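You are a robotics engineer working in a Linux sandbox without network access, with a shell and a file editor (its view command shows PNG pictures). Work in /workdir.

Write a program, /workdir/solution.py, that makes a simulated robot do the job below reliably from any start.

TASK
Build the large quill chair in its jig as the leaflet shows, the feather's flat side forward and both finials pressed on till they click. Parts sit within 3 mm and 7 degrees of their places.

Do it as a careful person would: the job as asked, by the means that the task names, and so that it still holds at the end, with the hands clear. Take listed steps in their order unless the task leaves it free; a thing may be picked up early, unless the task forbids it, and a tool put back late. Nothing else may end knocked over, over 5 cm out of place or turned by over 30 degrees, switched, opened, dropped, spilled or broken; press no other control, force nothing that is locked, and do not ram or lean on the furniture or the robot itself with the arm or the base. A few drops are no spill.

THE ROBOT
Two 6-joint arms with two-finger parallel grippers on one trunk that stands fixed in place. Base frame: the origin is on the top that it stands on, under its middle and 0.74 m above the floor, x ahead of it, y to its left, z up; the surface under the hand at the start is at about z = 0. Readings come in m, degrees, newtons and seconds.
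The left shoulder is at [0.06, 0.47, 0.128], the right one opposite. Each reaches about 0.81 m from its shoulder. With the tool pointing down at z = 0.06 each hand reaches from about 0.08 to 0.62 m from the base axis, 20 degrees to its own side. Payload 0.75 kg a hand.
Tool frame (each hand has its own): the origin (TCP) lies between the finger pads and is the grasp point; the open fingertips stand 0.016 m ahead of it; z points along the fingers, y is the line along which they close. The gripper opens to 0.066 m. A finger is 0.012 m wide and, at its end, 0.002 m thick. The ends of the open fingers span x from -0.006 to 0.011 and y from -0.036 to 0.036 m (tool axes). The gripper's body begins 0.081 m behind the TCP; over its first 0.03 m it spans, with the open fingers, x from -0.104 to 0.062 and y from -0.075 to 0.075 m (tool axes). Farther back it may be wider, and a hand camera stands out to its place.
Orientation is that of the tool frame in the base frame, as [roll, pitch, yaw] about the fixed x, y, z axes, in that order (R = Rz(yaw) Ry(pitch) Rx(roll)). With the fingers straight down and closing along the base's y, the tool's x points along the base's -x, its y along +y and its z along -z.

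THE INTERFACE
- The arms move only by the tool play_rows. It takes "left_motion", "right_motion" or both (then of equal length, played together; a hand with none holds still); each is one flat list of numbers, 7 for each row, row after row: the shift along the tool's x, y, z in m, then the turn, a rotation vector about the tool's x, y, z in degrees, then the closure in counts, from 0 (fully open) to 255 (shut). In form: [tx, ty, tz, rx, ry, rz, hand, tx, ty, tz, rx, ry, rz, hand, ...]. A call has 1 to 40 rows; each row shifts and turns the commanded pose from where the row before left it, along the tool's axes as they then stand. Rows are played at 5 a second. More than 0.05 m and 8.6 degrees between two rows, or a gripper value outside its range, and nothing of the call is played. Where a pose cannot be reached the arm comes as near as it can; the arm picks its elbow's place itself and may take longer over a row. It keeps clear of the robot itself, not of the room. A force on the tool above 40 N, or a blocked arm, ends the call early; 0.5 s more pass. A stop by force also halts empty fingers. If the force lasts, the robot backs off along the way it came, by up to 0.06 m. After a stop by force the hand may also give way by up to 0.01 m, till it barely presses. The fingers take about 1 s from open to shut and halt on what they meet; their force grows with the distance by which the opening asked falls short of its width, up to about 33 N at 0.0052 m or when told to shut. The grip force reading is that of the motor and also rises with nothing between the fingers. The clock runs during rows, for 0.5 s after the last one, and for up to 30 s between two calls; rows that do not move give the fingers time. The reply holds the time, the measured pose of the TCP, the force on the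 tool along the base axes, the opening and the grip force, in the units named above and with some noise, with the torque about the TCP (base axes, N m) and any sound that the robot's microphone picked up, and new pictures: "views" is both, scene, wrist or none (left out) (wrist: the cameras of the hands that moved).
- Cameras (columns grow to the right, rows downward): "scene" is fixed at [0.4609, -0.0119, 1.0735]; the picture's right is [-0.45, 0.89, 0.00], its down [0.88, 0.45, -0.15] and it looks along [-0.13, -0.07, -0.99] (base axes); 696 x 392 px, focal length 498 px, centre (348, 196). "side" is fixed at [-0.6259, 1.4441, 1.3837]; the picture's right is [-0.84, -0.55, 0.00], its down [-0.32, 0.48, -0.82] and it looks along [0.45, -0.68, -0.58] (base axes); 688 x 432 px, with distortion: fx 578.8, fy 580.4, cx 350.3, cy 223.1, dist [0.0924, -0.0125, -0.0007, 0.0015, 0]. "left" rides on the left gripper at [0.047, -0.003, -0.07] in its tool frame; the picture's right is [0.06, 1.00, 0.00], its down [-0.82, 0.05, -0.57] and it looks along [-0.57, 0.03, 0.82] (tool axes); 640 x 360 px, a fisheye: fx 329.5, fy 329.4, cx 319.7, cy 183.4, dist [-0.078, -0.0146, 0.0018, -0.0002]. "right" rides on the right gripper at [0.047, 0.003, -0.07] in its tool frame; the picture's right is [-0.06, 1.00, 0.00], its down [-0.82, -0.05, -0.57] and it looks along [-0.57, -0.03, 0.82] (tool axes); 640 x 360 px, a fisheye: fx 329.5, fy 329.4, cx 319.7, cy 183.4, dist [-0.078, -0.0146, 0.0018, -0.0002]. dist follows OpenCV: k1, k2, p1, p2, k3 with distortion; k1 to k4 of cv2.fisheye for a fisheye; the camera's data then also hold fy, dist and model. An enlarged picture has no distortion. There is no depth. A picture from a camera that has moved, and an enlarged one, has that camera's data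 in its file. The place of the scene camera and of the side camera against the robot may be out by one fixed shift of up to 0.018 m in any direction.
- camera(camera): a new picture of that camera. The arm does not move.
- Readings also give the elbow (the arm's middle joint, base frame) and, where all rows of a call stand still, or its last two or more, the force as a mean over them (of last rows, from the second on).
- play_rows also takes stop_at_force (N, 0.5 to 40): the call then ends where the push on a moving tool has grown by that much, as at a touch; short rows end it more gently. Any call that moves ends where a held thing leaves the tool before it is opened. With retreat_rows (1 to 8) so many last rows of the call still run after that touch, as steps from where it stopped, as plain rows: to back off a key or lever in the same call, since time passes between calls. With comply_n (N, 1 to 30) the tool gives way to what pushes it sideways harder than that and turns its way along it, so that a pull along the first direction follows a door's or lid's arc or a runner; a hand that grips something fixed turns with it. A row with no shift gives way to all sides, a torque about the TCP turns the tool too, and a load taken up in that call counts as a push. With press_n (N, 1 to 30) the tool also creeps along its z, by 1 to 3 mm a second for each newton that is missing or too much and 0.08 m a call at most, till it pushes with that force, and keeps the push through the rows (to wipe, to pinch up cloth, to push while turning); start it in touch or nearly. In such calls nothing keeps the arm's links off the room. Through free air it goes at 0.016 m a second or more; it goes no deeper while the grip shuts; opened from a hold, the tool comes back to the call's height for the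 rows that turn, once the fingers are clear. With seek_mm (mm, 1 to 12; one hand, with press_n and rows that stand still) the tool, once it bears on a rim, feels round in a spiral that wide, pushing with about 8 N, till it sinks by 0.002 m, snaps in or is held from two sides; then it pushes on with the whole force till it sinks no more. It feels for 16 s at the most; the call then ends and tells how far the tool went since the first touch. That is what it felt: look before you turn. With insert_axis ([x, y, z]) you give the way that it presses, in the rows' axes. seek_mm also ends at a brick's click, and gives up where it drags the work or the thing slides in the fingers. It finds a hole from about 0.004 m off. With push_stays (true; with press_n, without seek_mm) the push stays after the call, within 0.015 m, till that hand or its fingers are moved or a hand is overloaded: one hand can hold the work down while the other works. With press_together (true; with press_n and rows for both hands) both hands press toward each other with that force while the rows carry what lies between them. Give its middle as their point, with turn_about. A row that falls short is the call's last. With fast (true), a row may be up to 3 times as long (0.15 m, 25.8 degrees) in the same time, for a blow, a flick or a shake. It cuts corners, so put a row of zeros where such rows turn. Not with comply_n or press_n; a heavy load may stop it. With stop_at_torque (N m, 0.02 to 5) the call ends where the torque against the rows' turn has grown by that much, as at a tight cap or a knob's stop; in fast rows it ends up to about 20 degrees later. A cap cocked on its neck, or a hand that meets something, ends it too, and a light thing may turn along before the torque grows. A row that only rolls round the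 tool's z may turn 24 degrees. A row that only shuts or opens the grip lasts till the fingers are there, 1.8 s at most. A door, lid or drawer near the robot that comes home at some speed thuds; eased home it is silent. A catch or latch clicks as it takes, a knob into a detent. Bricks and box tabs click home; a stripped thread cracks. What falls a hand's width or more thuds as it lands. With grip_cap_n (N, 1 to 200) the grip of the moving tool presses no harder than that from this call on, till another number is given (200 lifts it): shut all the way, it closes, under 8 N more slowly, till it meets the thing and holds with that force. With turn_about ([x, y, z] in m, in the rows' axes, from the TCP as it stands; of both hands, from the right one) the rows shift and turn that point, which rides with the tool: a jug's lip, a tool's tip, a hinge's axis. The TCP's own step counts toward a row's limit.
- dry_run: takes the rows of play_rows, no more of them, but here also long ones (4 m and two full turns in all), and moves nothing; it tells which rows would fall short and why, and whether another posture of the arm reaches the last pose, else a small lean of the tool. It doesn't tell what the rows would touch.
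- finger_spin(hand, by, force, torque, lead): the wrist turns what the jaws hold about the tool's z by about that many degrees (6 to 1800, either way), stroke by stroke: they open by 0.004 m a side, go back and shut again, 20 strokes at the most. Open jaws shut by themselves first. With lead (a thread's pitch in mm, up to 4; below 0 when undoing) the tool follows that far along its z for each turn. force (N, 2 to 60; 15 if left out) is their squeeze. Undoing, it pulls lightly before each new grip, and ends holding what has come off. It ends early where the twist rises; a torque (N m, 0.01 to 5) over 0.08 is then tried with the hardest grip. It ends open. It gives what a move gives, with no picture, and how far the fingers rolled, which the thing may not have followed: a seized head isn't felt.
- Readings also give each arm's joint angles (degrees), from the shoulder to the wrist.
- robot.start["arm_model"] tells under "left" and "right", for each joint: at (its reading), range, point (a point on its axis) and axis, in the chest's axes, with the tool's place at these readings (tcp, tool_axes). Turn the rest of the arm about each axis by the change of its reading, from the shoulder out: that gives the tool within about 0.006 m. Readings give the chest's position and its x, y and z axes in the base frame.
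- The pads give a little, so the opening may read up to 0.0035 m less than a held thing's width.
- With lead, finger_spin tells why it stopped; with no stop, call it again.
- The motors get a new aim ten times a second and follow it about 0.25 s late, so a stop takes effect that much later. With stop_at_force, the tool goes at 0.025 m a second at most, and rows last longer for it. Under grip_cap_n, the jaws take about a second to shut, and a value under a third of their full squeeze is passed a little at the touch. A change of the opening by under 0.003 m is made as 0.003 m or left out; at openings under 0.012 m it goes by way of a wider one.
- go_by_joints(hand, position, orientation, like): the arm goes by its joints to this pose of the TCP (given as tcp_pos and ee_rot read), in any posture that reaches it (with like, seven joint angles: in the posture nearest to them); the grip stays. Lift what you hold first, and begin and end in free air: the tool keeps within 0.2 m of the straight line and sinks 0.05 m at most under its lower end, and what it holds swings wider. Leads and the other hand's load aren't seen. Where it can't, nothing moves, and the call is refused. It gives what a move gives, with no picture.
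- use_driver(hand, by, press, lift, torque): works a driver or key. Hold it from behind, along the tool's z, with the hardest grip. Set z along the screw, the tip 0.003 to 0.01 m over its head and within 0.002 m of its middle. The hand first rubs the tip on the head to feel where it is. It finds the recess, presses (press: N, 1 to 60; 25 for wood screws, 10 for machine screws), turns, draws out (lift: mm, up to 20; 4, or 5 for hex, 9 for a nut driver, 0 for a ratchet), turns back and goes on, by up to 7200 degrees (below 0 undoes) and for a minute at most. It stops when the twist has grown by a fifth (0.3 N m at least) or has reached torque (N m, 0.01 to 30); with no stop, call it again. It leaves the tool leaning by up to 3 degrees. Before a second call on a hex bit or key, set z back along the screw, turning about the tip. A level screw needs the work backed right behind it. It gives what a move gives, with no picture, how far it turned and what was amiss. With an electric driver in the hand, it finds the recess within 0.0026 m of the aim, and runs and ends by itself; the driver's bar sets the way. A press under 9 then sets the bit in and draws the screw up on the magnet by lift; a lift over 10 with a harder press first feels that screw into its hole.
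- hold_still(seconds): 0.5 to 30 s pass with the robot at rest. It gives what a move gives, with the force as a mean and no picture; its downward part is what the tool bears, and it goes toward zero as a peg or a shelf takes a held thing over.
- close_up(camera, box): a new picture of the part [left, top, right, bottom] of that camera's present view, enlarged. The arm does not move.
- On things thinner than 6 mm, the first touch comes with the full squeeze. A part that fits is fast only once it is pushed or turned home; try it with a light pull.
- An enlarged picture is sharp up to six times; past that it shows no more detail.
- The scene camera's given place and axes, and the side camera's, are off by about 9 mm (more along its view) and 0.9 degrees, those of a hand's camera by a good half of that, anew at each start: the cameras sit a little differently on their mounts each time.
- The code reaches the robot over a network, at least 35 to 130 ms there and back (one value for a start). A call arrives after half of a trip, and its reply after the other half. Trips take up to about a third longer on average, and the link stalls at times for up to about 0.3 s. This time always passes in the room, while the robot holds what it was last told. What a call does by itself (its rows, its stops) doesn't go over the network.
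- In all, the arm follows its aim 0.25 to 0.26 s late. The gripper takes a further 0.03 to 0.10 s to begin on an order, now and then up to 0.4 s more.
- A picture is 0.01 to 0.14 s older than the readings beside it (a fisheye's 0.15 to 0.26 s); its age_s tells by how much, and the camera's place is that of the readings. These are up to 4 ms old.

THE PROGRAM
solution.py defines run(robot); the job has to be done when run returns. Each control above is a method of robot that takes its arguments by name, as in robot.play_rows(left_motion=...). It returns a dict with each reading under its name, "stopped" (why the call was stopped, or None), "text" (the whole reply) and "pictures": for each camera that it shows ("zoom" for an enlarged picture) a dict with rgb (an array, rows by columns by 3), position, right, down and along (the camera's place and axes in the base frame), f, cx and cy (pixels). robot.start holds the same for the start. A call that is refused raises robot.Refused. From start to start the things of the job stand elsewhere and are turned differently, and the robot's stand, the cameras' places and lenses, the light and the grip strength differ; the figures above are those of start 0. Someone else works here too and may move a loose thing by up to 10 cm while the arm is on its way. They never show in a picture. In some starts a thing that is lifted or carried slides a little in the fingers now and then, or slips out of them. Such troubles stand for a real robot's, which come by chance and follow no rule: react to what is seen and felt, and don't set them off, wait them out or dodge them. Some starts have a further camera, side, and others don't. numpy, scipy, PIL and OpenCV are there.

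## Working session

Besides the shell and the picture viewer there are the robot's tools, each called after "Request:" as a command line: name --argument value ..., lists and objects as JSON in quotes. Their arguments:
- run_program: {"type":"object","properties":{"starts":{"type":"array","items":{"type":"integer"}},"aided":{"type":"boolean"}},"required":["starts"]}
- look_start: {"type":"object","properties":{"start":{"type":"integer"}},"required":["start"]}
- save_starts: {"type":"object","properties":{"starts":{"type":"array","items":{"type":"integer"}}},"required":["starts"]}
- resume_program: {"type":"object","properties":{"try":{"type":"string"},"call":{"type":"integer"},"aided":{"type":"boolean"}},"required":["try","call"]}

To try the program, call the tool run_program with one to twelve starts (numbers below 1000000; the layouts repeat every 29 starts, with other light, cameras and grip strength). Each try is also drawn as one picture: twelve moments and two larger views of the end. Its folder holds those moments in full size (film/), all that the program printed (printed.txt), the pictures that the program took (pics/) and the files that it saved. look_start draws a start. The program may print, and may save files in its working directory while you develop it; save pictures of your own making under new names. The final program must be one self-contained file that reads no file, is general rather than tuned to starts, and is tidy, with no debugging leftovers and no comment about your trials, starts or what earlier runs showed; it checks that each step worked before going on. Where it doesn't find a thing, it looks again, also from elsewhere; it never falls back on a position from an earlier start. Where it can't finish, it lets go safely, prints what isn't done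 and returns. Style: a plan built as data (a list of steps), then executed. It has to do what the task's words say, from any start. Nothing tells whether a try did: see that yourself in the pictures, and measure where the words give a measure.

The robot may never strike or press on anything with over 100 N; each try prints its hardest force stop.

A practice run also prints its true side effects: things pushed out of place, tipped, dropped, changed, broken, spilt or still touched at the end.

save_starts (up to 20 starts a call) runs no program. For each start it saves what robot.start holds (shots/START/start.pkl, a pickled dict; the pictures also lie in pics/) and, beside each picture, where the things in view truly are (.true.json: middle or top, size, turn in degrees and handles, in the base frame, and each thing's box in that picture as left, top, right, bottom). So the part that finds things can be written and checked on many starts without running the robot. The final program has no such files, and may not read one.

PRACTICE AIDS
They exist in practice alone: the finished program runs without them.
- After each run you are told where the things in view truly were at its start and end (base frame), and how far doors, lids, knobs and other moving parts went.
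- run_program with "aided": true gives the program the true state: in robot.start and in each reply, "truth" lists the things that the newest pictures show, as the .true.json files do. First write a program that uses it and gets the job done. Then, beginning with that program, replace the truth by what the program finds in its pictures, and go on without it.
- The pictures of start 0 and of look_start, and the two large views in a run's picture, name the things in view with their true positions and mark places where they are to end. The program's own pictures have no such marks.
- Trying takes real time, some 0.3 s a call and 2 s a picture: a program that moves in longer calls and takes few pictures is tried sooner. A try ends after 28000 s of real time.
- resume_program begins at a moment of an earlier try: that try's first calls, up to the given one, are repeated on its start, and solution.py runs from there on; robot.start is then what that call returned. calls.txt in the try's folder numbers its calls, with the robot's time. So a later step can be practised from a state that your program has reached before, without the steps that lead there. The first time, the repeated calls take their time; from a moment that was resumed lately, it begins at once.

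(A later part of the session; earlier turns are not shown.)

```bash
cd /workdir/dev; ls; wc -l p*.py; cat build.sh; cat p1_geom.py; cat p2_arm.py
```

```text
build.sh
dbg.py
devlib.py
draw.py
e.py
ed.py
lay.py
lint.py
o1.txt
o2.txt
old
p1_geom.py
p2_arm.py
p3_see.py
p4_parts.py
p5_bench.py
p6_job.py
p7_plan.py
sum.sh
t1.py
t10.py
t11.py
t12.py
t13.py
t14.py
t15.py
t16.py
t17.py
t2.py
t3.py
t4.py
t5.py
t6.py
t7.py
t8.py
t9.py
vs.py
   229 p1_geom.py
   275 p2_arm.py
   287 p3_see.py
   151 p4_parts.py
   443 p5_bench.py
   661 p6_job.py
    39 p7_plan.py
  2085 total
#!/bin/bash
# build.sh LAST [RUN STEP]
cd /workdir/dev; R=None; [ -n "$2" ] && R="'/workdir/runs/$2/state_$3.pkl'" && grep "^== $3 " ../runs/$2/log.txt
(cat p[1-9]*.py; echo; echo "LAST, RESUME = $1, $R"; cat draw.py dbg.py) > ../solution.py; python -m py_compile ../solution.py
"""Builds the quill chair in its jig.

The hand cameras fit models of the mat and of the kit to the edges in their pictures. That tells where the hands
truly are, where each part lies and how it sits in the fingers. PLAN, at the end, lists the leaflet's steps.
"""
import collections
import functools
import itertools

import cv2
import numpy as np
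from scipy.spatial.distance import cdist
from scipy.spatial.transform import Rotation

DEG = np.pi / 180
X, Y, Z = np.eye(3)
RANDOM = np.random.default_rng(0)


# ---------------------------------------------------------------- poses (millimetres, radians)

def rot(axis, angle):
    x, y, z = axis
    k = np.array([[0, -z, y], [z, 0, -x], [-y, x, 0]])
    return np.eye(3) + np.sin(angle) * k + (1 - np.cos(angle)) * k @ k


def pose(p=(0, 0, 0), r=np.eye(3)):
    t = np.eye(4)
    t[:3, :3], t[:3, 3] = r, p
    return t


def flat(x, y, z, yaw=0.0):
    return pose((x, y, z), rot(Z, yaw))


def lifted(place, height):
    return pose((0, 0, height)) @ place


def backed(tool, distance):
    return tool @ pose((0, 0, -distance))


def inv(t):
    return pose(-t[:3, :3].T @ t[:3, 3], t[:3, :3].T)


def apply(t, points):
    return np.asarray(points, float) @ t[:3, :3].T + t[:3, 3]


def turn_of(r):
    return Rotation.from_matrix(r).as_rotvec()


def from_twist(v):
    return pose(v[:3], Rotation.from_rotvec(v[3:]).as_matrix())


def to_twist(t):
    return np.r_[t[:3, 3], turn_of(t[:3, :3])]


def carry(t):
    """The matrix that turns a small move, given in the frame that t places, into one in the outer frame."""
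    r = t[:3, :3]
    return np.block([[r, np.cross(t[:3, 3], r.T).T], [np.zeros((3, 3)), r]])


def camera_of(picture):
    u, _, vt = np.linalg.svd(np.array([picture[k] for k in ("right", "down", "along")], float).T)
    return pose(1000 * np.array(picture["position"]), u @ vt)


def unit(v):
    v = np.asarray(v, float)
    return v / np.maximum(np.linalg.norm(v, axis=-1, keepdims=True), 1e-9)


def norm(v):
    return float(np.linalg.norm(v))


def yaw_of(t):
    return np.arctan2(t[1, 0], t[0, 0])


def lean_of(t):
    return np.arccos(np.clip(t[2, 2], -1, 1))


def wrap(angle, period=2 * np.pi):
    return (angle + period / 2) % period - period / 2


def spread(shift, turn):
    """A diagonal covariance of a pose from deviations in mm and degrees."""
    return np.diag(np.r_[np.ones(3) * shift, np.ones(3) * turn * DEG] ** 2)


# ---------------------------------------------------------------- shapes

class Shape:
    """The edges by which a thing is seen and the solids by which it hides or blocks others."""

    SKIN = 0.25

    def __init__(self, step=0.6):
        self.step = step
        self.samples = np.zeros((0, 13))
        self.boxes, self.rods, self.balls = [], [], []

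    def _add(self, points, tangents, ridge=0, mouth=(0, 0, 0, 0, 0, 0)):
        extra = np.tile(np.r_[ridge, mouth], (len(points), 1))
        self.samples = np.vstack([self.samples, np.hstack([points, tangents, extra])])

    def line(self, a, b, ridge=0):
        a, b = np.array(a, float), np.array(b, float)
        n = max(2, int(norm(b - a) / self.step + 0.37))
        s = (np.arange(n)[:, None] + 0.5) / n
        self._add(a + s * (b - a), np.tile((b - a) / n, (n, 1)), ridge)

    def circle(self, centre, radius, **more):
        n = int(2 * np.pi * radius / self.step + 0.37)
        a = np.arange(n) * 2 * np.pi / n
        out = np.c_[np.cos(a), np.sin(a), 0 * a]
        self._add(np.array(centre) + radius * out, np.cross(Z, out) * 2 * np.pi * radius / n, **more)

    def hole(self, x, y, z, rim, bore, side=1):
        """A countersunk hole in a face at height z that looks up (side 1) or down (side -1)."""
        self.circle((x, y, z), rim)
        self.circle((x, y, z - side * (rim - bore)), bore, mouth=(x, y, z, rim, side, 0))

    def frame(self, lo, hi):
        ends = np.array([lo, hi], float)
        for k in range(3):
            for i in (0, 1):
                for j in (0, 1):
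                    a = np.zeros(3)
                    a[(k + 1) % 3], a[(k + 2) % 3] = ends[i, (k + 1) % 3], ends[j, (k + 2) % 3]
                    self.line(a + np.eye(3)[k] * lo[k], a + np.eye(3)[k] * hi[k])

    def box(self, lo, hi, edges=True):
        self.boxes.append(np.array([lo, hi], float))
        if edges:
            self.frame(lo, hi)

    def rod(self, a, b, radius, edges=True):
        self.rods.append((np.array(a, float), np.array(b, float), radius, edges))

    def drum(self, z0, z1, radius, rims=(0, 1), at=(0, 0)):
        self.rod((*at, z0), (*at, z1), radius)
        for k in rims:
            self.circle((*at, (z0, z1)[k]), radius)

    def outline(self, eye):
        """Edge points, their spacing vectors, line widths, and where their sight lines begin."""
        s = self.samples
        p, start, ok = s[:, :3], s[:, :3].copy(), np.ones(len(s), bool)
        sunk = s[:, 10] > 0
        if sunk.any():
            m, ray = s[sunk], eye - p[sunk]
            k = (m[:, 9] - m[:, 2]) / (ray[:, 2] + 1e-9)
            start[sunk] = m[:, :3] + ray * k[:, None]
            ok[sunk] = (k > 0) & (np.linalg.norm(start[sunk] - m[:, 7:10], axis=1) < m[:, 10] - 0.2)
        parts = [(p, s[:, 3:6])]
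        for a, b, radius, edges in self.rods:
            if edges:
                axis = unit(b - a)
                to = eye - a - axis * ((eye - a) @ axis)
                c = min(radius / max(norm(to), 1e-6), 1.0)
                n = max(2, int(norm(b - a) / self.step + 0.37))
                along = a + (np.arange(n)[:, None] + 0.5) / n * (b - a)
                for side in (1, -1):
                    out = unit(to) * c + side * np.sqrt(1 - c * c) * np.cross(axis, unit(to))
                    parts.append((along + radius * out, np.tile((b - a) / n, (n, 1))))
        for centre, radius in self.balls:
            to = unit(eye - centre)
            c = min(radius / norm(eye - centre), 1.0)
            u = unit(np.cross(to, (0.3, 0.5, 0.81)))
            a = np.arange(72)[:, None] * 5 * DEG
            out = np.cos(a) * u + np.sin(a) * np.cross(to, u)
            parts.append((centre + radius * (to * c + np.sqrt(1 - c * c) * out),
                          np.cross(to, out) * radius * 5 * DEG))
        p, t = np.vstack([q[0] for q in parts]), np.vstack([q[1] for q in parts])
        more = len(p) - len(s)
        return (p, t, np.r_[s[:, 6], np.zeros(more)], np.vstack([start, p[len(s):]]),
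                np.r_[ok, np.ones(more, bool)])

    def hides(self, points, eye, skin=SKIN):
        """Which of the sight lines from the points to the eye pass through a solid."""
        d = eye - points
        hit = np.zeros(len(points), bool)
        for lo, hi in self.boxes:
            t0, t1 = (lo + skin - points) / (d + 1e-12), (hi - skin - points) / (d + 1e-12)
            hit |= np.maximum(np.minimum(t0, t1).max(1), 0) < np.minimum(np.maximum(t0, t1).min(1), 1)
        for a, b, radius, _ in self.rods:
            axis = unit(b - a)
            h, dh = (points - a) @ axis, d @ axis + 1e-12
            o, e = points - a - h[:, None] * axis, d - dh[:, None] * axis
            ee, oe = (e * e).sum(1) + 1e-12, (o * e).sum(1)
            root = np.sqrt(np.maximum(oe * oe - ee * ((o * o).sum(1) - (radius - skin) ** 2), 0))
            t0, t1 = (skin - h) / dh, (norm(b - a) - skin - h) / dh
            hit |= (np.maximum(np.maximum((-oe - root) / ee, np.minimum(t0, t1)), 0)
                    < np.minimum(np.minimum((-oe + root) / ee, np.maximum(t0, t1)), 1))
        for centre, radius in self.balls:
            k = np.clip(((centre - points) * d).sum(1) / (d * d).sum(1), 0, 1)
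            hit |= np.linalg.norm(points + k[:, None] * d - centre, axis=1) < radius - skin
        return hit

    def gap(self, points):
        """The distance of each point from the nearest solid, negative inside."""
        best = np.full(len(points), 1e3)
        for lo, hi in self.boxes:
            q = np.abs(points - (lo + hi) / 2) - (hi - lo) / 2
            best = np.minimum(best, np.linalg.norm(np.maximum(q, 0), axis=1) + np.minimum(q.max(1), 0))
        for a, b, radius, _ in self.rods:
            axis = unit(b - a)
            o = points - (a + b) / 2
            h = o @ axis
            q = np.c_[np.linalg.norm(o - h[:, None] * axis, axis=1) - radius, np.abs(h) - norm(b - a) / 2]
            best = np.minimum(best, np.linalg.norm(np.maximum(q, 0), axis=1) + np.minimum(q.max(1), 0))
        for centre, radius in self.balls:
            best = np.minimum(best, np.linalg.norm(points - centre, axis=1) - radius)
        return best


# ---------------------------------------------------------------- the arms

class Trouble(Exception):
    """A step did not come off; it may be tried again."""


class Arm:
    """One arm: its chain, the errors of that chain as pictures reveal them, and its moves."""

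    UPPER, FORE, HAND = np.array([59.55, 0, 300]), 300.0, 199.7
    FLANGE = np.array([[0, 0, 1.0], [0, 1, 0], [-1, 0, 0]])
    LOW, HIGH = np.array([[-170, -95, 24, -150, 12, -171], [170, 66, 174, 150, 122, 171]]) * DEG
    # Deviations of the errors: stand (6), joint zeros (6), sag per N m (6), camera mount (6).
    DOUBT = np.r_[25, 25, 5, 0.015, 0.015, 0.06, [0.04] * 6, 1e-6, 0.003, 0.003, 0.01, 0.01, 1e-6,
                  1, 1, 1, 0.008, 0.008, 0.008]
    MISFIT = spread(0.4, 0.08)
    # Per joint: its stiffness in N m per radian, how far it wiggles beyond its friction, and in which phase.
    STIFFNESS = np.array([43, 265, 240, 20, 110, 10.0])
    WIGGLE, PHASE = np.array([0.12, 0.1, 0.1, 0.17, 0.2, 0.15]) * DEG, np.array([0, 1, 3, 0, 1, 2]) * np.pi / 2

    def __init__(self, robot, hand):
        self.robot, self.hand = robot, hand
        start = robot.start
        self.shoulder = 1000 * (np.array(start["chest position"]) + start["arm_model"][hand]["point"][1])
        self.lens = start["pictures"][hand]
        self.side = np.sign(self.shoulder[1])
        self.stand, self.errors, self.sights = np.eye(4), np.zeros(24), []
        self.error_cov, self.last_sight = np.diag(self.DOUBT ** 2), None
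        self.closure, self.held, self.order, self.white = 0, None, None, None
        self.slack, self.creeps, self.snapped, self.steadies = np.zeros(6), 0, False, False
        self.lag, self.lag_cov = np.zeros((6, 2)), np.tile(np.diag([0.15, 0.08]) ** 2, (6, 1, 1))
        self.take(start)
        self.mount = inv(self.read) @ camera_of(self.lens)
        self.eye = self.mount

    def take(self, reply):
        turn = Rotation.from_euler("xyz", reply[self.hand + "_ee_rot"], degrees=True).as_matrix()
        self.read = pose(1000 * np.array(reply[self.hand + "_tcp_pos"]), turn)
        self.q = self.solve(self.read)
        self.width = 1000 * reply[self.hand + "_width"]
        self.reply = reply

    def call(self, control, **arguments):
        try:
            reply = getattr(self.robot, control)(**arguments)
        except self.robot.Refused as refusal:
            raise Trouble(f"the {self.hand} arm refused: {refusal}") from refusal
        self.snapped |= any(word in str(reply.get("heard")) for word in ("snap", "click"))
        return reply

    def chain(self, q):
        """The tool's pose, the joints' axes and a point on each, in the robot's base frame."""
        waist = rot(Z, q[0])
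        elbow = self.shoulder + waist @ rot(Y, q[1]) @ self.UPPER
        fore = waist @ rot(Y, q[1] + q[2] - np.pi / 2)
        wrist = elbow + fore[:, 0] * self.FORE
        rolled = fore @ rot(X, q[3])
        end = rolled @ rot(Y, q[4]) @ rot(X, q[5])
        axes = np.array([Z, waist[:, 1], waist[:, 1], fore[:, 0], rolled[:, 1], end[:, 0]])
        pivots = np.array([self.shoulder, self.shoulder, elbow, wrist, wrist, wrist])
        return pose(wrist + end[:, 0] * self.HAND, end @ self.FLANGE), axes, pivots

    def solve(self, tool):
        """The joint angles for a tool pose in the base frame; the arm is stretched if it is too far."""
        w = tool[:3, 3] - tool[:3, 2] * self.HAND - self.shoulder
        far, upper = norm(w), norm(self.UPPER)
        rise, waist = np.arctan2(w[2], np.hypot(w[0], w[1])), np.arctan2(w[1], w[0])
        a, b = (np.arccos(np.clip((u * u + far * far - v * v) / (2 * u * far), -1, 1))
                for u, v in ((upper, self.FORE), (self.FORE, upper)))
        lift = np.arctan2(self.UPPER[2], self.UPPER[0]) - rise - a
        m = (rot(Z, waist) @ rot(Y, b - rise)).T @ tool[:3, :3] @ self.FLANGE.T
        return np.array([waist, lift, b - rise - lift + np.pi / 2, np.arctan2(m[1, 0], -m[2, 0]),
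                         np.arccos(np.clip(m[0, 0], -1, 1)), np.arctan2(m[0, 1], m[0, 2])])

    def load(self, q):
        """The torque of the arm's weight on each joint, in N m."""
        tool, axes, p = self.chain(q)
        torque = np.zeros(6)
        for mass, centre, n in ((0.8, 0.3 * p[1] + 0.7 * p[2], 2), (0.75, 0.45 * p[2] + 0.55 * p[3], 3),
                                (0.85, p[3] + 90 * tool[:3, 2], 6)):
            arm = centre - p[:n]
            torque[:n] += 0.00981 * mass * (axes[:n, 1] * arm[:, 0] - axes[:n, 0] * arm[:, 1])
        return torque

    # ------------------------------------------------------------ where the hand truly is

    def predict(self, q, slopes=False):
        """The camera's pose in the mat's frame by the fitted errors, and how it changes with them."""
        e, load = self.errors, self.load(q)
        tool, axes, pivots = self.chain(q + e[6:12] + e[12:18] * load)
        camera = tool @ self.eye @ from_twist(e[18:])
        place = self.stand @ from_twist(e[:6]) @ camera
        if not slopes:
            return place
        r = camera[:3, :3]
        joints = np.vstack([(np.cross(axes, camera[:3, 3] - pivots) @ r).T, (axes @ r).T])
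        return place, np.hstack([carry(inv(camera)), joints, joints * load, np.eye(6)])

    def learn(self, q, place, info, pull):
        """Refit the errors with one more sight: a camera pose, its information and its gradient."""
        soften = np.linalg.inv(np.eye(6) + info @ self.MISFIT)
        self.sights.append((q, place, soften @ info, soften @ pull))
        for turn in range(4 if len(self.sights) < 8 else 1):
            h, g = np.diag(self.DOUBT ** -2.0), -self.errors / self.DOUBT ** 2
            for at, seen, weight, bias in self.sights[-70:] + self.sights[:-70][:12]:
                guess, j = self.predict(at, True)
                miss = to_twist(inv(guess) @ seen)
                trust = 1.0 if seen is place and not turn else 1 / (1 + miss @ weight @ miss / 30)
                h += trust * j.T @ weight @ j
                g += trust * j.T @ (weight @ miss + bias)
            self.errors = self.errors + np.linalg.solve(h, g)
        self.error_cov = np.linalg.inv(h)

    def camera(self, q=None):
        """The camera's pose; near the latest sight it includes what the fitted errors leave over."""
        q = self.q if q is None else q
        place = self.predict(q)
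        if self.last_sight is not None:
            at, rest = self.last_sight
            place = place @ from_twist(rest * np.exp(-np.sum((q - at) ** 2) / 0.25))
        return place

    def tool(self, q=None):
        return self.camera(q) @ inv(self.eye)

    def reach(self, tool, rounds=3):
        """The joint readings at which the tool truly has this pose in the mat's frame."""
        aim = inv(self.stand) @ tool
        for _ in range(rounds):
            q = self.solve(aim)
            aim = self.chain(q)[0] @ inv(self.tool(q)) @ tool
        return self.solve(aim)

    def reaches(self, *tools):
        return all(self.allows(self.reach(tool)) for tool in tools)

    def allows(self, q, margin=0.0):
        return (q > self.LOW - margin).all() and (q < self.HIGH + margin).all()

    # ------------------------------------------------------------ moving

    def lead(self, q, heading):
        """How far the order has to lie beyond q against weight, and against friction for joints on the move."""
        load = self.load(q)
        weight = np.array([0, -0.25 - 0.093 * load[1], -0.16 * load[2], 0, -0.1, 0])
        friction = np.array([0.15, 0.55 + 0.043 * load[1], 0.13 * load[2], 0.15, 0.23, 0.18])
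        return (weight + self.lag[:, 0] + heading * np.abs(friction + self.lag[:, 1])) * DEG

    def note_lag(self, q, heading, travelled):
        """Correct the leads by how far from q the joints that moved came to rest."""
        for j in np.flatnonzero(heading):
            far, h = min(1.0, travelled[j] / (10 * DEG)), np.array([1, heading[j]])
            cov = self.lag_cov[j] + np.diag([0.02 ** 2 + far * 0.06 ** 2, far * 0.02 ** 2])
            gain = cov @ h / (h @ cov @ h + 0.17 ** 2)
            self.lag[j] += gain * np.clip((q[j] - self.q[j]) / DEG, -0.7, 0.7)
            self.lag_cov[j] = cov - np.outer(gain, h @ cov)

    def jump(self, q):
        """Go by the robot's own planning, which also leaves the ordered pose known."""
        tool = self.chain(q)[0]
        self.take(self.call(
            "go_by_joints", hand=self.hand, position=(tool[:3, 3] / 1000).tolist(),
            orientation=Rotation.from_matrix(tool[:3, :3]).as_euler("xyz", degrees=True).tolist()))
        self.order = q

    def play(self, orders):
        """Play one row for each set of ordered joint angles."""
        for i in range(0, len(orders), 40):
            tools = [self.chain(q)[0] for q in [self.order] + orders[i:i + 40]]
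            steps = [to_twist(inv(a) @ b) for a, b in zip(tools, tools[1:])]
            rows = [float(v) for s in steps for v in (*s[:3] / 1000, *s[3:] / DEG, self.closure)]
            self.take(self.call("play_rows", **{self.hand + "_motion": rows}))
            self.order = orders[i:i + 40][-1]
            if self.reply["stopped"]:
                self.order = self.q + self.lead(self.q, 0)
                raise Trouble(f"the {self.hand} arm stopped: {self.reply['stopped']}")

    def follow(self, path, pace=30.0, free=True):
        """Bring the joint readings along a path, by at most pace mm a row. In free air the leads are learnt."""
        orders, at, heading = [self.order], self.q, np.zeros(6)
        for q in path:
            moves = np.abs(q - at) > 0.025 * DEG
            heading, at = np.where(moves, np.sign(q - at), heading), np.where(moves, q, at)
            orders.append(np.where(heading, q + self.lead(q, heading), self.order))
        travelled = np.abs(at - self.q)
        self.play(self.timed(orders, pace) + [orders[-1]] * 2 + [at + self.lead(at, 0)])
        if free:
            self.note_lag(path[-1], heading, travelled)
        if travelled.max() > 8 * DEG:
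            self.slack, self.creeps = np.zeros(6), 0

    def joints(self, start, goal, count):
        """Joint readings for so many steps along the straight line between two poses in the mat's frame."""
        shift, turn = (goal - start)[:3, 3], turn_of(goal[:3, :3] @ start[:3, :3].T)
        path = [self.reach(pose(start[:3, 3] + k * shift, Rotation.from_rotvec(k * turn).as_matrix() @ start[:3, :3]))
                for k in np.arange(1, count + 1) / count]
        if not all(self.allows(q, 3 * DEG) for q in path):
            raise Trouble(f"the {self.hand} arm does not reach")
        return path

    def glide(self, *goals, pace=20.0, free=True):
        """Move the tool along straight lines through poses in the mat's frame."""
        legs = zip((self.tool(),) + goals, goals)
        self.follow([q for a, b in legs for q in self.joints(a, b, 2 + int(norm((b - a)[:3, 3]) / 6))], pace, free)

    def wiggle(self, orders):
        """Play orders with a wiggle that dies away at the end; it frees the joints of their friction."""
        size, orders = self.lead(self.q, 1) - self.lead(self.q, 0) + self.WIGGLE, orders + orders[-1:] * 6
        self.play([order + size * np.sin(k * np.pi / 2 + self.PHASE) * min(1, (len(orders) + 6 - k) / 12)
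                   for k, order in enumerate(orders)] + orders[-1:])

    def line(self, goal, pace):
        """Orders for a short straight move from where the tool is."""
        start, lead = self.tool(), self.lead(self.q, 0) + self.slack
        return [q + lead for q in self.joints(start, goal, max(4, int(norm((goal - start)[:3, 3]) / pace)))]

    def creep(self, goal, pace=3.0, free=True):
        """Make a fine move. In free air, what the joints fall short by is made up for from then on."""
        self.wiggle(self.line(goal, pace))
        if free:
            self.creeps += 1
            self.slack += np.clip(self.reach(goal) - self.q, -DEG, DEG) * max(0.4, 1 / (self.creeps + 0.3))

    def settle(self, goal, point, aside, above):
        """Bring a point (tool's frame) to where it is at the goal, within so much aside and above or below."""
        for more in (1, 1, 1.15, 1.3):
            miss = apply(self.tool(), point) - apply(goal, point)
            if norm(miss[:2]) < aside * more and abs(miss[2]) < above * more:
                break
            self.creep(goal)

    def press(self, goal, point, force, keep=1.0, pace=1.5):
        """Go to the goal and push the point (tool's frame) straight down with a force, of which a share is
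        kept up. The joints are ordered on by what that force bends them, so it does not slant."""
        tool, axes, pivots = self.chain(self.reach(goal))
        levers = np.cross(axes, apply(tool, point) - pivots)[:, 2] / 1000
        bend = -levers / self.STIFFNESS
        bend *= max(force, min(1.8 * force, 0.0014 * force / -(bend @ levers)))
        orders = self.line(goal, pace)
        shares = np.r_[np.linspace(0, 1, 8 + int(force / 3))[1:], [1, 1, 1, (1 + keep) / 2, keep] if keep < 1 else []]
        self.wiggle(orders + [orders[-1] + share * bend for share in shares])

    def timed(self, orders, pace):
        """Rows along a line of orders that start and end gently."""
        fine = np.vstack([np.linspace(a, b, 2 + int(np.abs(b - a).max() / (3 * DEG)))[1:]
                          for a, b in zip(orders, orders[1:])])
        fine = np.vstack([orders[0], fine])
        tools = [self.chain(q)[0] for q in fine]
        steps = np.array([to_twist(inv(a) @ b) for a, b in zip(tools, tools[1:])])
        cost = np.maximum.reduce([np.linalg.norm(steps[:, :3], axis=1) / pace,
                                  np.linalg.norm(steps[:, 3:], axis=1) / (min(7.5, 0.4 * pace) * DEG),
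                                  np.abs(np.diff(fine, axis=0)).max(1) / (10 * DEG)])
        done = np.r_[0, np.cumsum(cost + 1e-9)]
        n = int(done[-1]) + (3 if done[-1] > 2 else 1)
        speed = np.minimum(1, 0.34 * np.minimum(np.arange(n) + 1, n - np.arange(n)))
        speed = speed if n > 4 else np.ones(n)
        marks = np.cumsum(speed) / speed.sum() * done[-1]
        return [np.array([np.interp(m, done, fine[:, j]) for j in range(6)]) for m in marks]

    def grip(self, opening):
        self.closure = int(np.clip(255 * (1 - opening / 66), 0, 255))
        self.play([self.order] * 3)

    def picture(self, point=None, size=360):
        """An undistorted picture of a square of the hand camera's view, round a point in the camera's frame."""
        lens, middle = self.lens, np.array([320.0, 180.0])
        if point is not None:
            angle = np.arctan2(np.hypot(*point[:2]), point[2])
            angle *= 1 + np.polyval(np.r_[lens["dist"][::-1], 0], angle ** 2)
            middle = np.array([lens["cx"], lens["cy"]]) + lens["f"] * angle * unit(point[:2])
        corner = np.clip(middle - size / 2, 0, np.array(lens["rgb"].shape[1::-1]) - size).astype(int)
        box = [int(v) for v in (*corner, *(corner + size))]
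        return self.call("close_up", camera=self.hand, box=box)["pictures"]["zoom"]
```

```bash
cd /workdir/dev; cat p4_parts.py; cat p7_plan.py
```

```text
# ---------------------------------------------------------------- the kit
# The mat's frame: origin under its middle on the table, x away from the robot, y to the left.
# A part's frame: origin in its underside, z up and x to the chair's back as it is built in.

MAT = 10.0
LEG_HOLES = [(27, -32), (-27, -32), (27, 32), (-27, 32)]
POST_HOLES = [(42, 36), (42, -36)]
VANE = [(3, 33), (10, 36), (14.5, 39.5), (17, 46), (17.8, 55), (17.7, 61), (16.3, 70), (12.5, 76), (9, 79), (0, 82.5),
        (-4, 81), (-8.5, 74.5), (-10.3, 69), (-11.6, 56), (-11.7, 49), (-10.8, 43), (-9, 38.5), (-5, 35)]


def board_shape():
    s = Shape(2.0)
    s.box((-160, -400, -20), (160, 400, MAT), edges=False)
    corners = [(x * 159.7, y * 399.7, MAT + 0.25) for x, y in ((1, 1), (1, -1), (-1, -1), (-1, 1))]
    for a, b in zip(corners, np.roll(corners, 1, 0)):
        s.line(a, b)
    for x in np.arange(-150, 151, 50) - 0.4:
        s.line((x, -395, MAT + 0.25), (x, 395, MAT + 0.25), ridge=1)
    for y in np.arange(-350, 351, 50) - 0.4:
        s.line((-155, y, MAT + 0.25), (155, y, MAT + 0.25), ridge=1)
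    s.box((81, 136, MAT + 0.25), (109, 320, 28))
    s.box((91, -288, MAT + 0.25), (119, -136, 22))
    for front, back, sides in ((-66, 46, (259, 331)), (-60, 40, (143, 187)), (-48, 38, (-190, -150))):
        for y in sides:
            s.box((front, y - 3.95, MAT + 0.25), (back, y + 3.95, 18))
    return s


def room_shape():
    """The table, the walls, the shelf, the leaning leaflet and the cloths beside the mat."""
    s = Shape()
    s.box((-900, -1200, -99), (900, 1200, 0), edges=False)
    s.box((330, -1200, 0), (900, 1200, 900), edges=False)
    s.box((120, -1200, 560), (900, 1200, 900), edges=False)
    for z in range(0, 290, 20):
        s.box((182 + 0.48 * z, -220, z), (330, 305, z + 20), edges=False)
    s.box((-150, 470, 0), (40, 640, 65), edges=False)
    s.box((-60, -580, 0), (160, -490, 30), edges=False)
    return s


def part_shape(kind):
    s = Shape(0.5)
    if kind == "jig":
        s.box((-55, -60, 0.25), (55, 60, 26))
        for x, y in LEG_HOLES:
            s.hole(x, y, 26, 5.92, 4.74)
    elif kind == "leg":
        s.drum(1, 32.5, 4.48, rims=(0,))
        s.drum(32.5, 35, 7), s.drum(35, 78, 4.48), s.drum(78, 86, 3, rims=(0,)), s.circle((0, 0, 87), 2)
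    elif kind == "post":
        s.drum(1, 9, 3, rims=(0,)), s.drum(9, 12, 6.32), s.drum(14, 25.5, 4.48, rims=(0,))
        s.rod((0, 0, 11), (0, 0, 14), 4.8, edges=False)
        s.drum(25.5, 28, 7), s.drum(28, 113, 4.48), s.drum(113, 132, 3, rims=(0,)), s.circle((0, 0, 133), 2)
    elif kind == "stretcher":
        for x, y in LEG_HOLES:
            s.drum(0, 9, 8.87, at=(x, y)), s.hole(x, y, 9, 6.3, 4.84)
        for k in (1, -1):
            s.rod((27 * k, -24, 4.5), (27 * k, 24, 4.5), 4), s.rod((-19, 32 * k, 4.5), (19, 32 * k, 4.5), 4)
    elif kind == "seat":
        s.frame((-41, -48, 0), (51, 48, 10)), s.frame((-22, -22, 0), (22, 22, 10))
        for lo, hi in (((-41, -48), (-22, 48)), ((22, -48), (51, 48)), ((-41, -48), (51, -22)), ((-41, 22), (51, 48))):
            s.box((*lo, 0), (*hi, 10), edges=False)
        for x, y in LEG_HOLES + POST_HOLES:
            s.hole(x, y, 10, 4.2, 3.25)
    elif kind == "pad":
        s.box((-21.2, -21.2, 0), (21.2, 21.2, 7))
        s.box((-26, -22.5, 9.5), (26, 22.5, 14.5), edges=False)
        s.box((-22.5, -26, 9.5), (22.5, 26, 14.5), edges=False)
        s.box((-22.5, -22.5, 6), (22.5, 22.5, 18), edges=False)
        corners = 22.5 * np.array([(1, 1), (1, -1), (-1, -1), (-1, 1)])
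        for a, b in zip(corners, np.roll(corners, 1, 0)):
            s.rod((*a, 9.5), (*b, 9.5), 3.5), s.rod((*a, 14.5), (*b, 14.5), 3.5), s.rod((*a, 9.5), (*a, 14.5), 3.5)
    elif kind == "rail":
        s.box((-8, -46, 0), (8, 46, 9))
        s.hole(0, 0, 9, 4.4, 3.25), s.hole(0, 36, 9, 5.95, 4.8), s.hole(0, -36, 9, 5.95, 4.8)
    elif kind == "crest":
        s.box((-6.5, -46, 0), (6.5, 46, 12))
        s.box((-5, -26, 11), (5, 26, 15), edges=False), s.box((-5, -17, 11), (5, 17, 20), edges=False)
        s.hole(0, 36, 12, 4.1, 3.25), s.hole(0, -36, 12, 4.1, 3.25)
    elif kind == "feather":
        s.drum(1, 9, 3, rims=(0,)), s.drum(9, 23, 4.95, rims=(0,))
        s.box((-0.6, -11.7, 33), (0.6, 17.8, 82.5), edges=False)
        for x, a, b in ((x, a, b) for x in (0.4, -0.4) for a, b in zip(VANE, VANE[1:])):
            s.line((x, *a), (x, *b))
    elif kind == "finial":
        s.drum(0, 8, 6.44), s.circle((0, 0, 0), 4.1)
        s.balls.append((np.array([0, 0, 12.8]), 7.43))
    return s


# Per kind: how often it looks the same in one turn about z; its colour against the mat's (log of red to
# green, of green to blue and of brightness; for glossy wood also under glare) with the leeway; and where
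# it may be gripped (point, direction of the gripped stretch in degrees, width, leans of the tool in
# degrees, drawback and, for a grip end to end, the tool's roll).
IVORY, MAPLE = ((0.28, 0.13, 0.2), (0.12, 0.12, 0.8)), ((0.29, 0.19, 0.35), (0.1, 0.1, 0.6))
BRASS, RED = ((0.5, 0.95, -0.6), (0.17, 0.35, 0.9)), ((1.05, -0.1, -0.45), (0.35, 0.25, 0.8))
WALNUT = (0.51, 0.2, -0.6), (0.36, 0.0, -0.1), (0.1, 0.12, 0.6)
FLAT, STEEP = range(-40, 51, 10), range(20, 71, 5)
KINDS = {
    "jig": (2, WALNUT, []),
    "leg": (24, IVORY, [((0, 0, z), 0, 9, STEEP, 0) for z in (49, 56, 63)]),
    "post": (24, IVORY, [((0, 0, z), 0, 9, STEEP, 0) for z in (42, 49, 56)]),
    "stretcher": (2, IVORY, [((0, y, 4.5), 0, 8, FLAT, 0) for y in (32, -32)]
                  + [((x, 0, 4.5), 90, 8, FLAT, 0) for x in (27, -27)]),
    "seat": (1, MAPLE, [((x, 0, 6), a, w, FLAT, 0) for x, w in ((-31.5, 19), (36.5, 29)) for a in (90, -90)]
             + [((0, y, 6), a, 26, FLAT, 0) for y in (35, -35) for a in (0, 180)]),
    "pad": (4, RED, [((0, 0, 13), 0, 52, FLAT, 0)]),
    "rail": (2, MAPLE, [((0, y, 5), 90, 16, FLAT, (y / 10) ** 2) for y in (0, 14, -14, 34, -34)]),
    "crest": (2, WALNUT, [((0, y, 7), 90, 13, FLAT, (y / 10) ** 2) for y in (0, 14, -14, 34, -34)]),
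    "feather": (1, BRASS, [((0, 0, 20), a, 10, STEEP[2:], 0) for a in range(-30, 31, 10)]),
    "finial": (24, BRASS, [((0, 0, 12.6), 0, 15, range(30, 91, 10), 0), ((0, 0, 12.6), 0, 15, range(-90, -40, 10), 4)]
               + [((0, 0, 10.1), 0, 20.2, [90], 2, roll) for roll in (90, -90)]),
}
RODS = "leg", "post", "feather"
# How the round parts lie when loose: their tilt in degrees and the height of their origin.
LYING = {"finial": (85, 6.5), "leg": (89, 6), "post": (91, 7), "feather": (90, 5)}


class Part(Body):
    """A part of the kit; its pose is None while it is not known. It has strayed once it may have left its
    first place, is mounted while it rests on the chair, and keeps the pose from which it was taken as its origin."""

    def __init__(self, kind, place=None, cov=None):
        super().__init__(kind, part_shape(kind), place, cov)
        self.turns, self.colour, self.handles = KINDS[kind]
        self.strayed = self.mounted = self.clicked = False
        self.anchor, self.origin, self.tries, self.mishaps = None, None, 0, 0
        points = np.vstack([self.shape.outline(500 * eye)[0] for eye in (X, Y, Z)]
                           + [grid(*np.linspace(lo, hi, 5).T) for lo, hi in self.shape.boxes])
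        self.hull = points[np.unique(np.rint(points / 5), axis=0, return_index=True)[1]]
        lo, hi = points.min(0), points.max(0)
        self.middle = (lo + hi) / 2
        self.radius = np.linalg.norm(self.hull - self.middle, axis=1).max()
        inner = self.middle + grid(*[np.arange(-(n // 3), n // 3 + 1) * 1.5 for n in hi - lo])
        inner = inner[self.shape.gap(inner) < -3.1]
        if kind in ("stretcher", "feather"):
            inner = inner[np.abs(inner[:, :2]).min(1) < 16] if kind == "stretcher" else inner[inner[:, 2] < 23]
        self.cores = inner[np.random.default_rng(0).permutation(len(inner))[:24]]
        tilt, height = LYING.get(kind, (0, 0))
        self.rest = pose((0, 0, height) - rot(Y, tilt * DEG) @ self.middle * (1, 1, 0), rot(Y, tilt * DEG))

    def centre(self):
        return apply(self.pose, self.middle)

    def twins(self, place):
        """The poses that cannot be told from this one."""
        return [place @ flat(0, 0, 0, 2 * np.pi * k / self.turns) for k in range(self.turns)]


# ---------------------------------------------------------------- the plan

# A step: the kind of part; the points of finished things that it goes on and its own matching points;
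# the heights in those things' frames at which its underside meets them (gates) and is home; the forces
# with which it is pressed home, one after the other (none: it drops home); whether it has to click; and
# on what, where and how hard the other hand bears meanwhile.
Step = collections.namedtuple("Step", "name kind onto own gates home forces clicks steadied",
                              defaults=[(4, 8), False, None])
LEGS = ["rear right leg", "front right leg", "rear left leg", "front left leg"]
POSTS = ["left post", "right post"]
ON_LEGS, ON_POSTS = ([(name, 0, 0) for name in names] for names in (LEGS, POSTS))
MIDDLE, ENDS = [(0, 0)], [(0, 36), (0, -36)]
PLAN = [
    *[Step(name, "leg", [("jig", *hole)], MIDDLE, [26], 8) for name, hole in zip(LEGS, LEG_HOLES)],
    Step("stretcher", "stretcher", ON_LEGS, LEG_HOLES, [87, 78.5], 35),
    Step("seat", "seat", ON_LEGS, LEG_HOLES, [87], 78),
    Step("pad", "pad", [("seat", 0, 0)], MIDDLE, [10], 4),
    *[Step(name, "post", [("seat", *hole)], MIDDLE, [10], 1) for name, hole in zip(POSTS, POST_HOLES)],
    Step("back rail", "rail", ON_POSTS, ENDS, [133, 113.5], 28),
    Step("feather", "feather", [("back rail", 0, 0)], MIDDLE, [9], 0, ()),
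    Step("crest", "crest", ON_POSTS, ENDS, [133], 113),
    *[Step(name, "finial", [("crest", *end)], MIDDLE, [20], 12, (11, 13, 15, 18, 21), True, ("pad", (-14, 0, 18), 8))
      for name, end in zip(("first finial", "second finial"), ENDS)],
]
# The chair is looked over at the end of each stage: before the finials lock it, and when it is finished.
STAGES = [PLAN[:-2], PLAN]


def run(robot):
    builder = Builder(robot)
    try:
        builder.take_stock()
        for stage in STAGES:
            builder.build(stage)
    except Trouble as trouble:
        print(f"Stopped: {trouble}.")
    undone = [step.name for step in builder.undone(PLAN)]
    print("Not done: " + ", ".join(undone) + "." if undone else "The chair is built.")
    builder.park()
```

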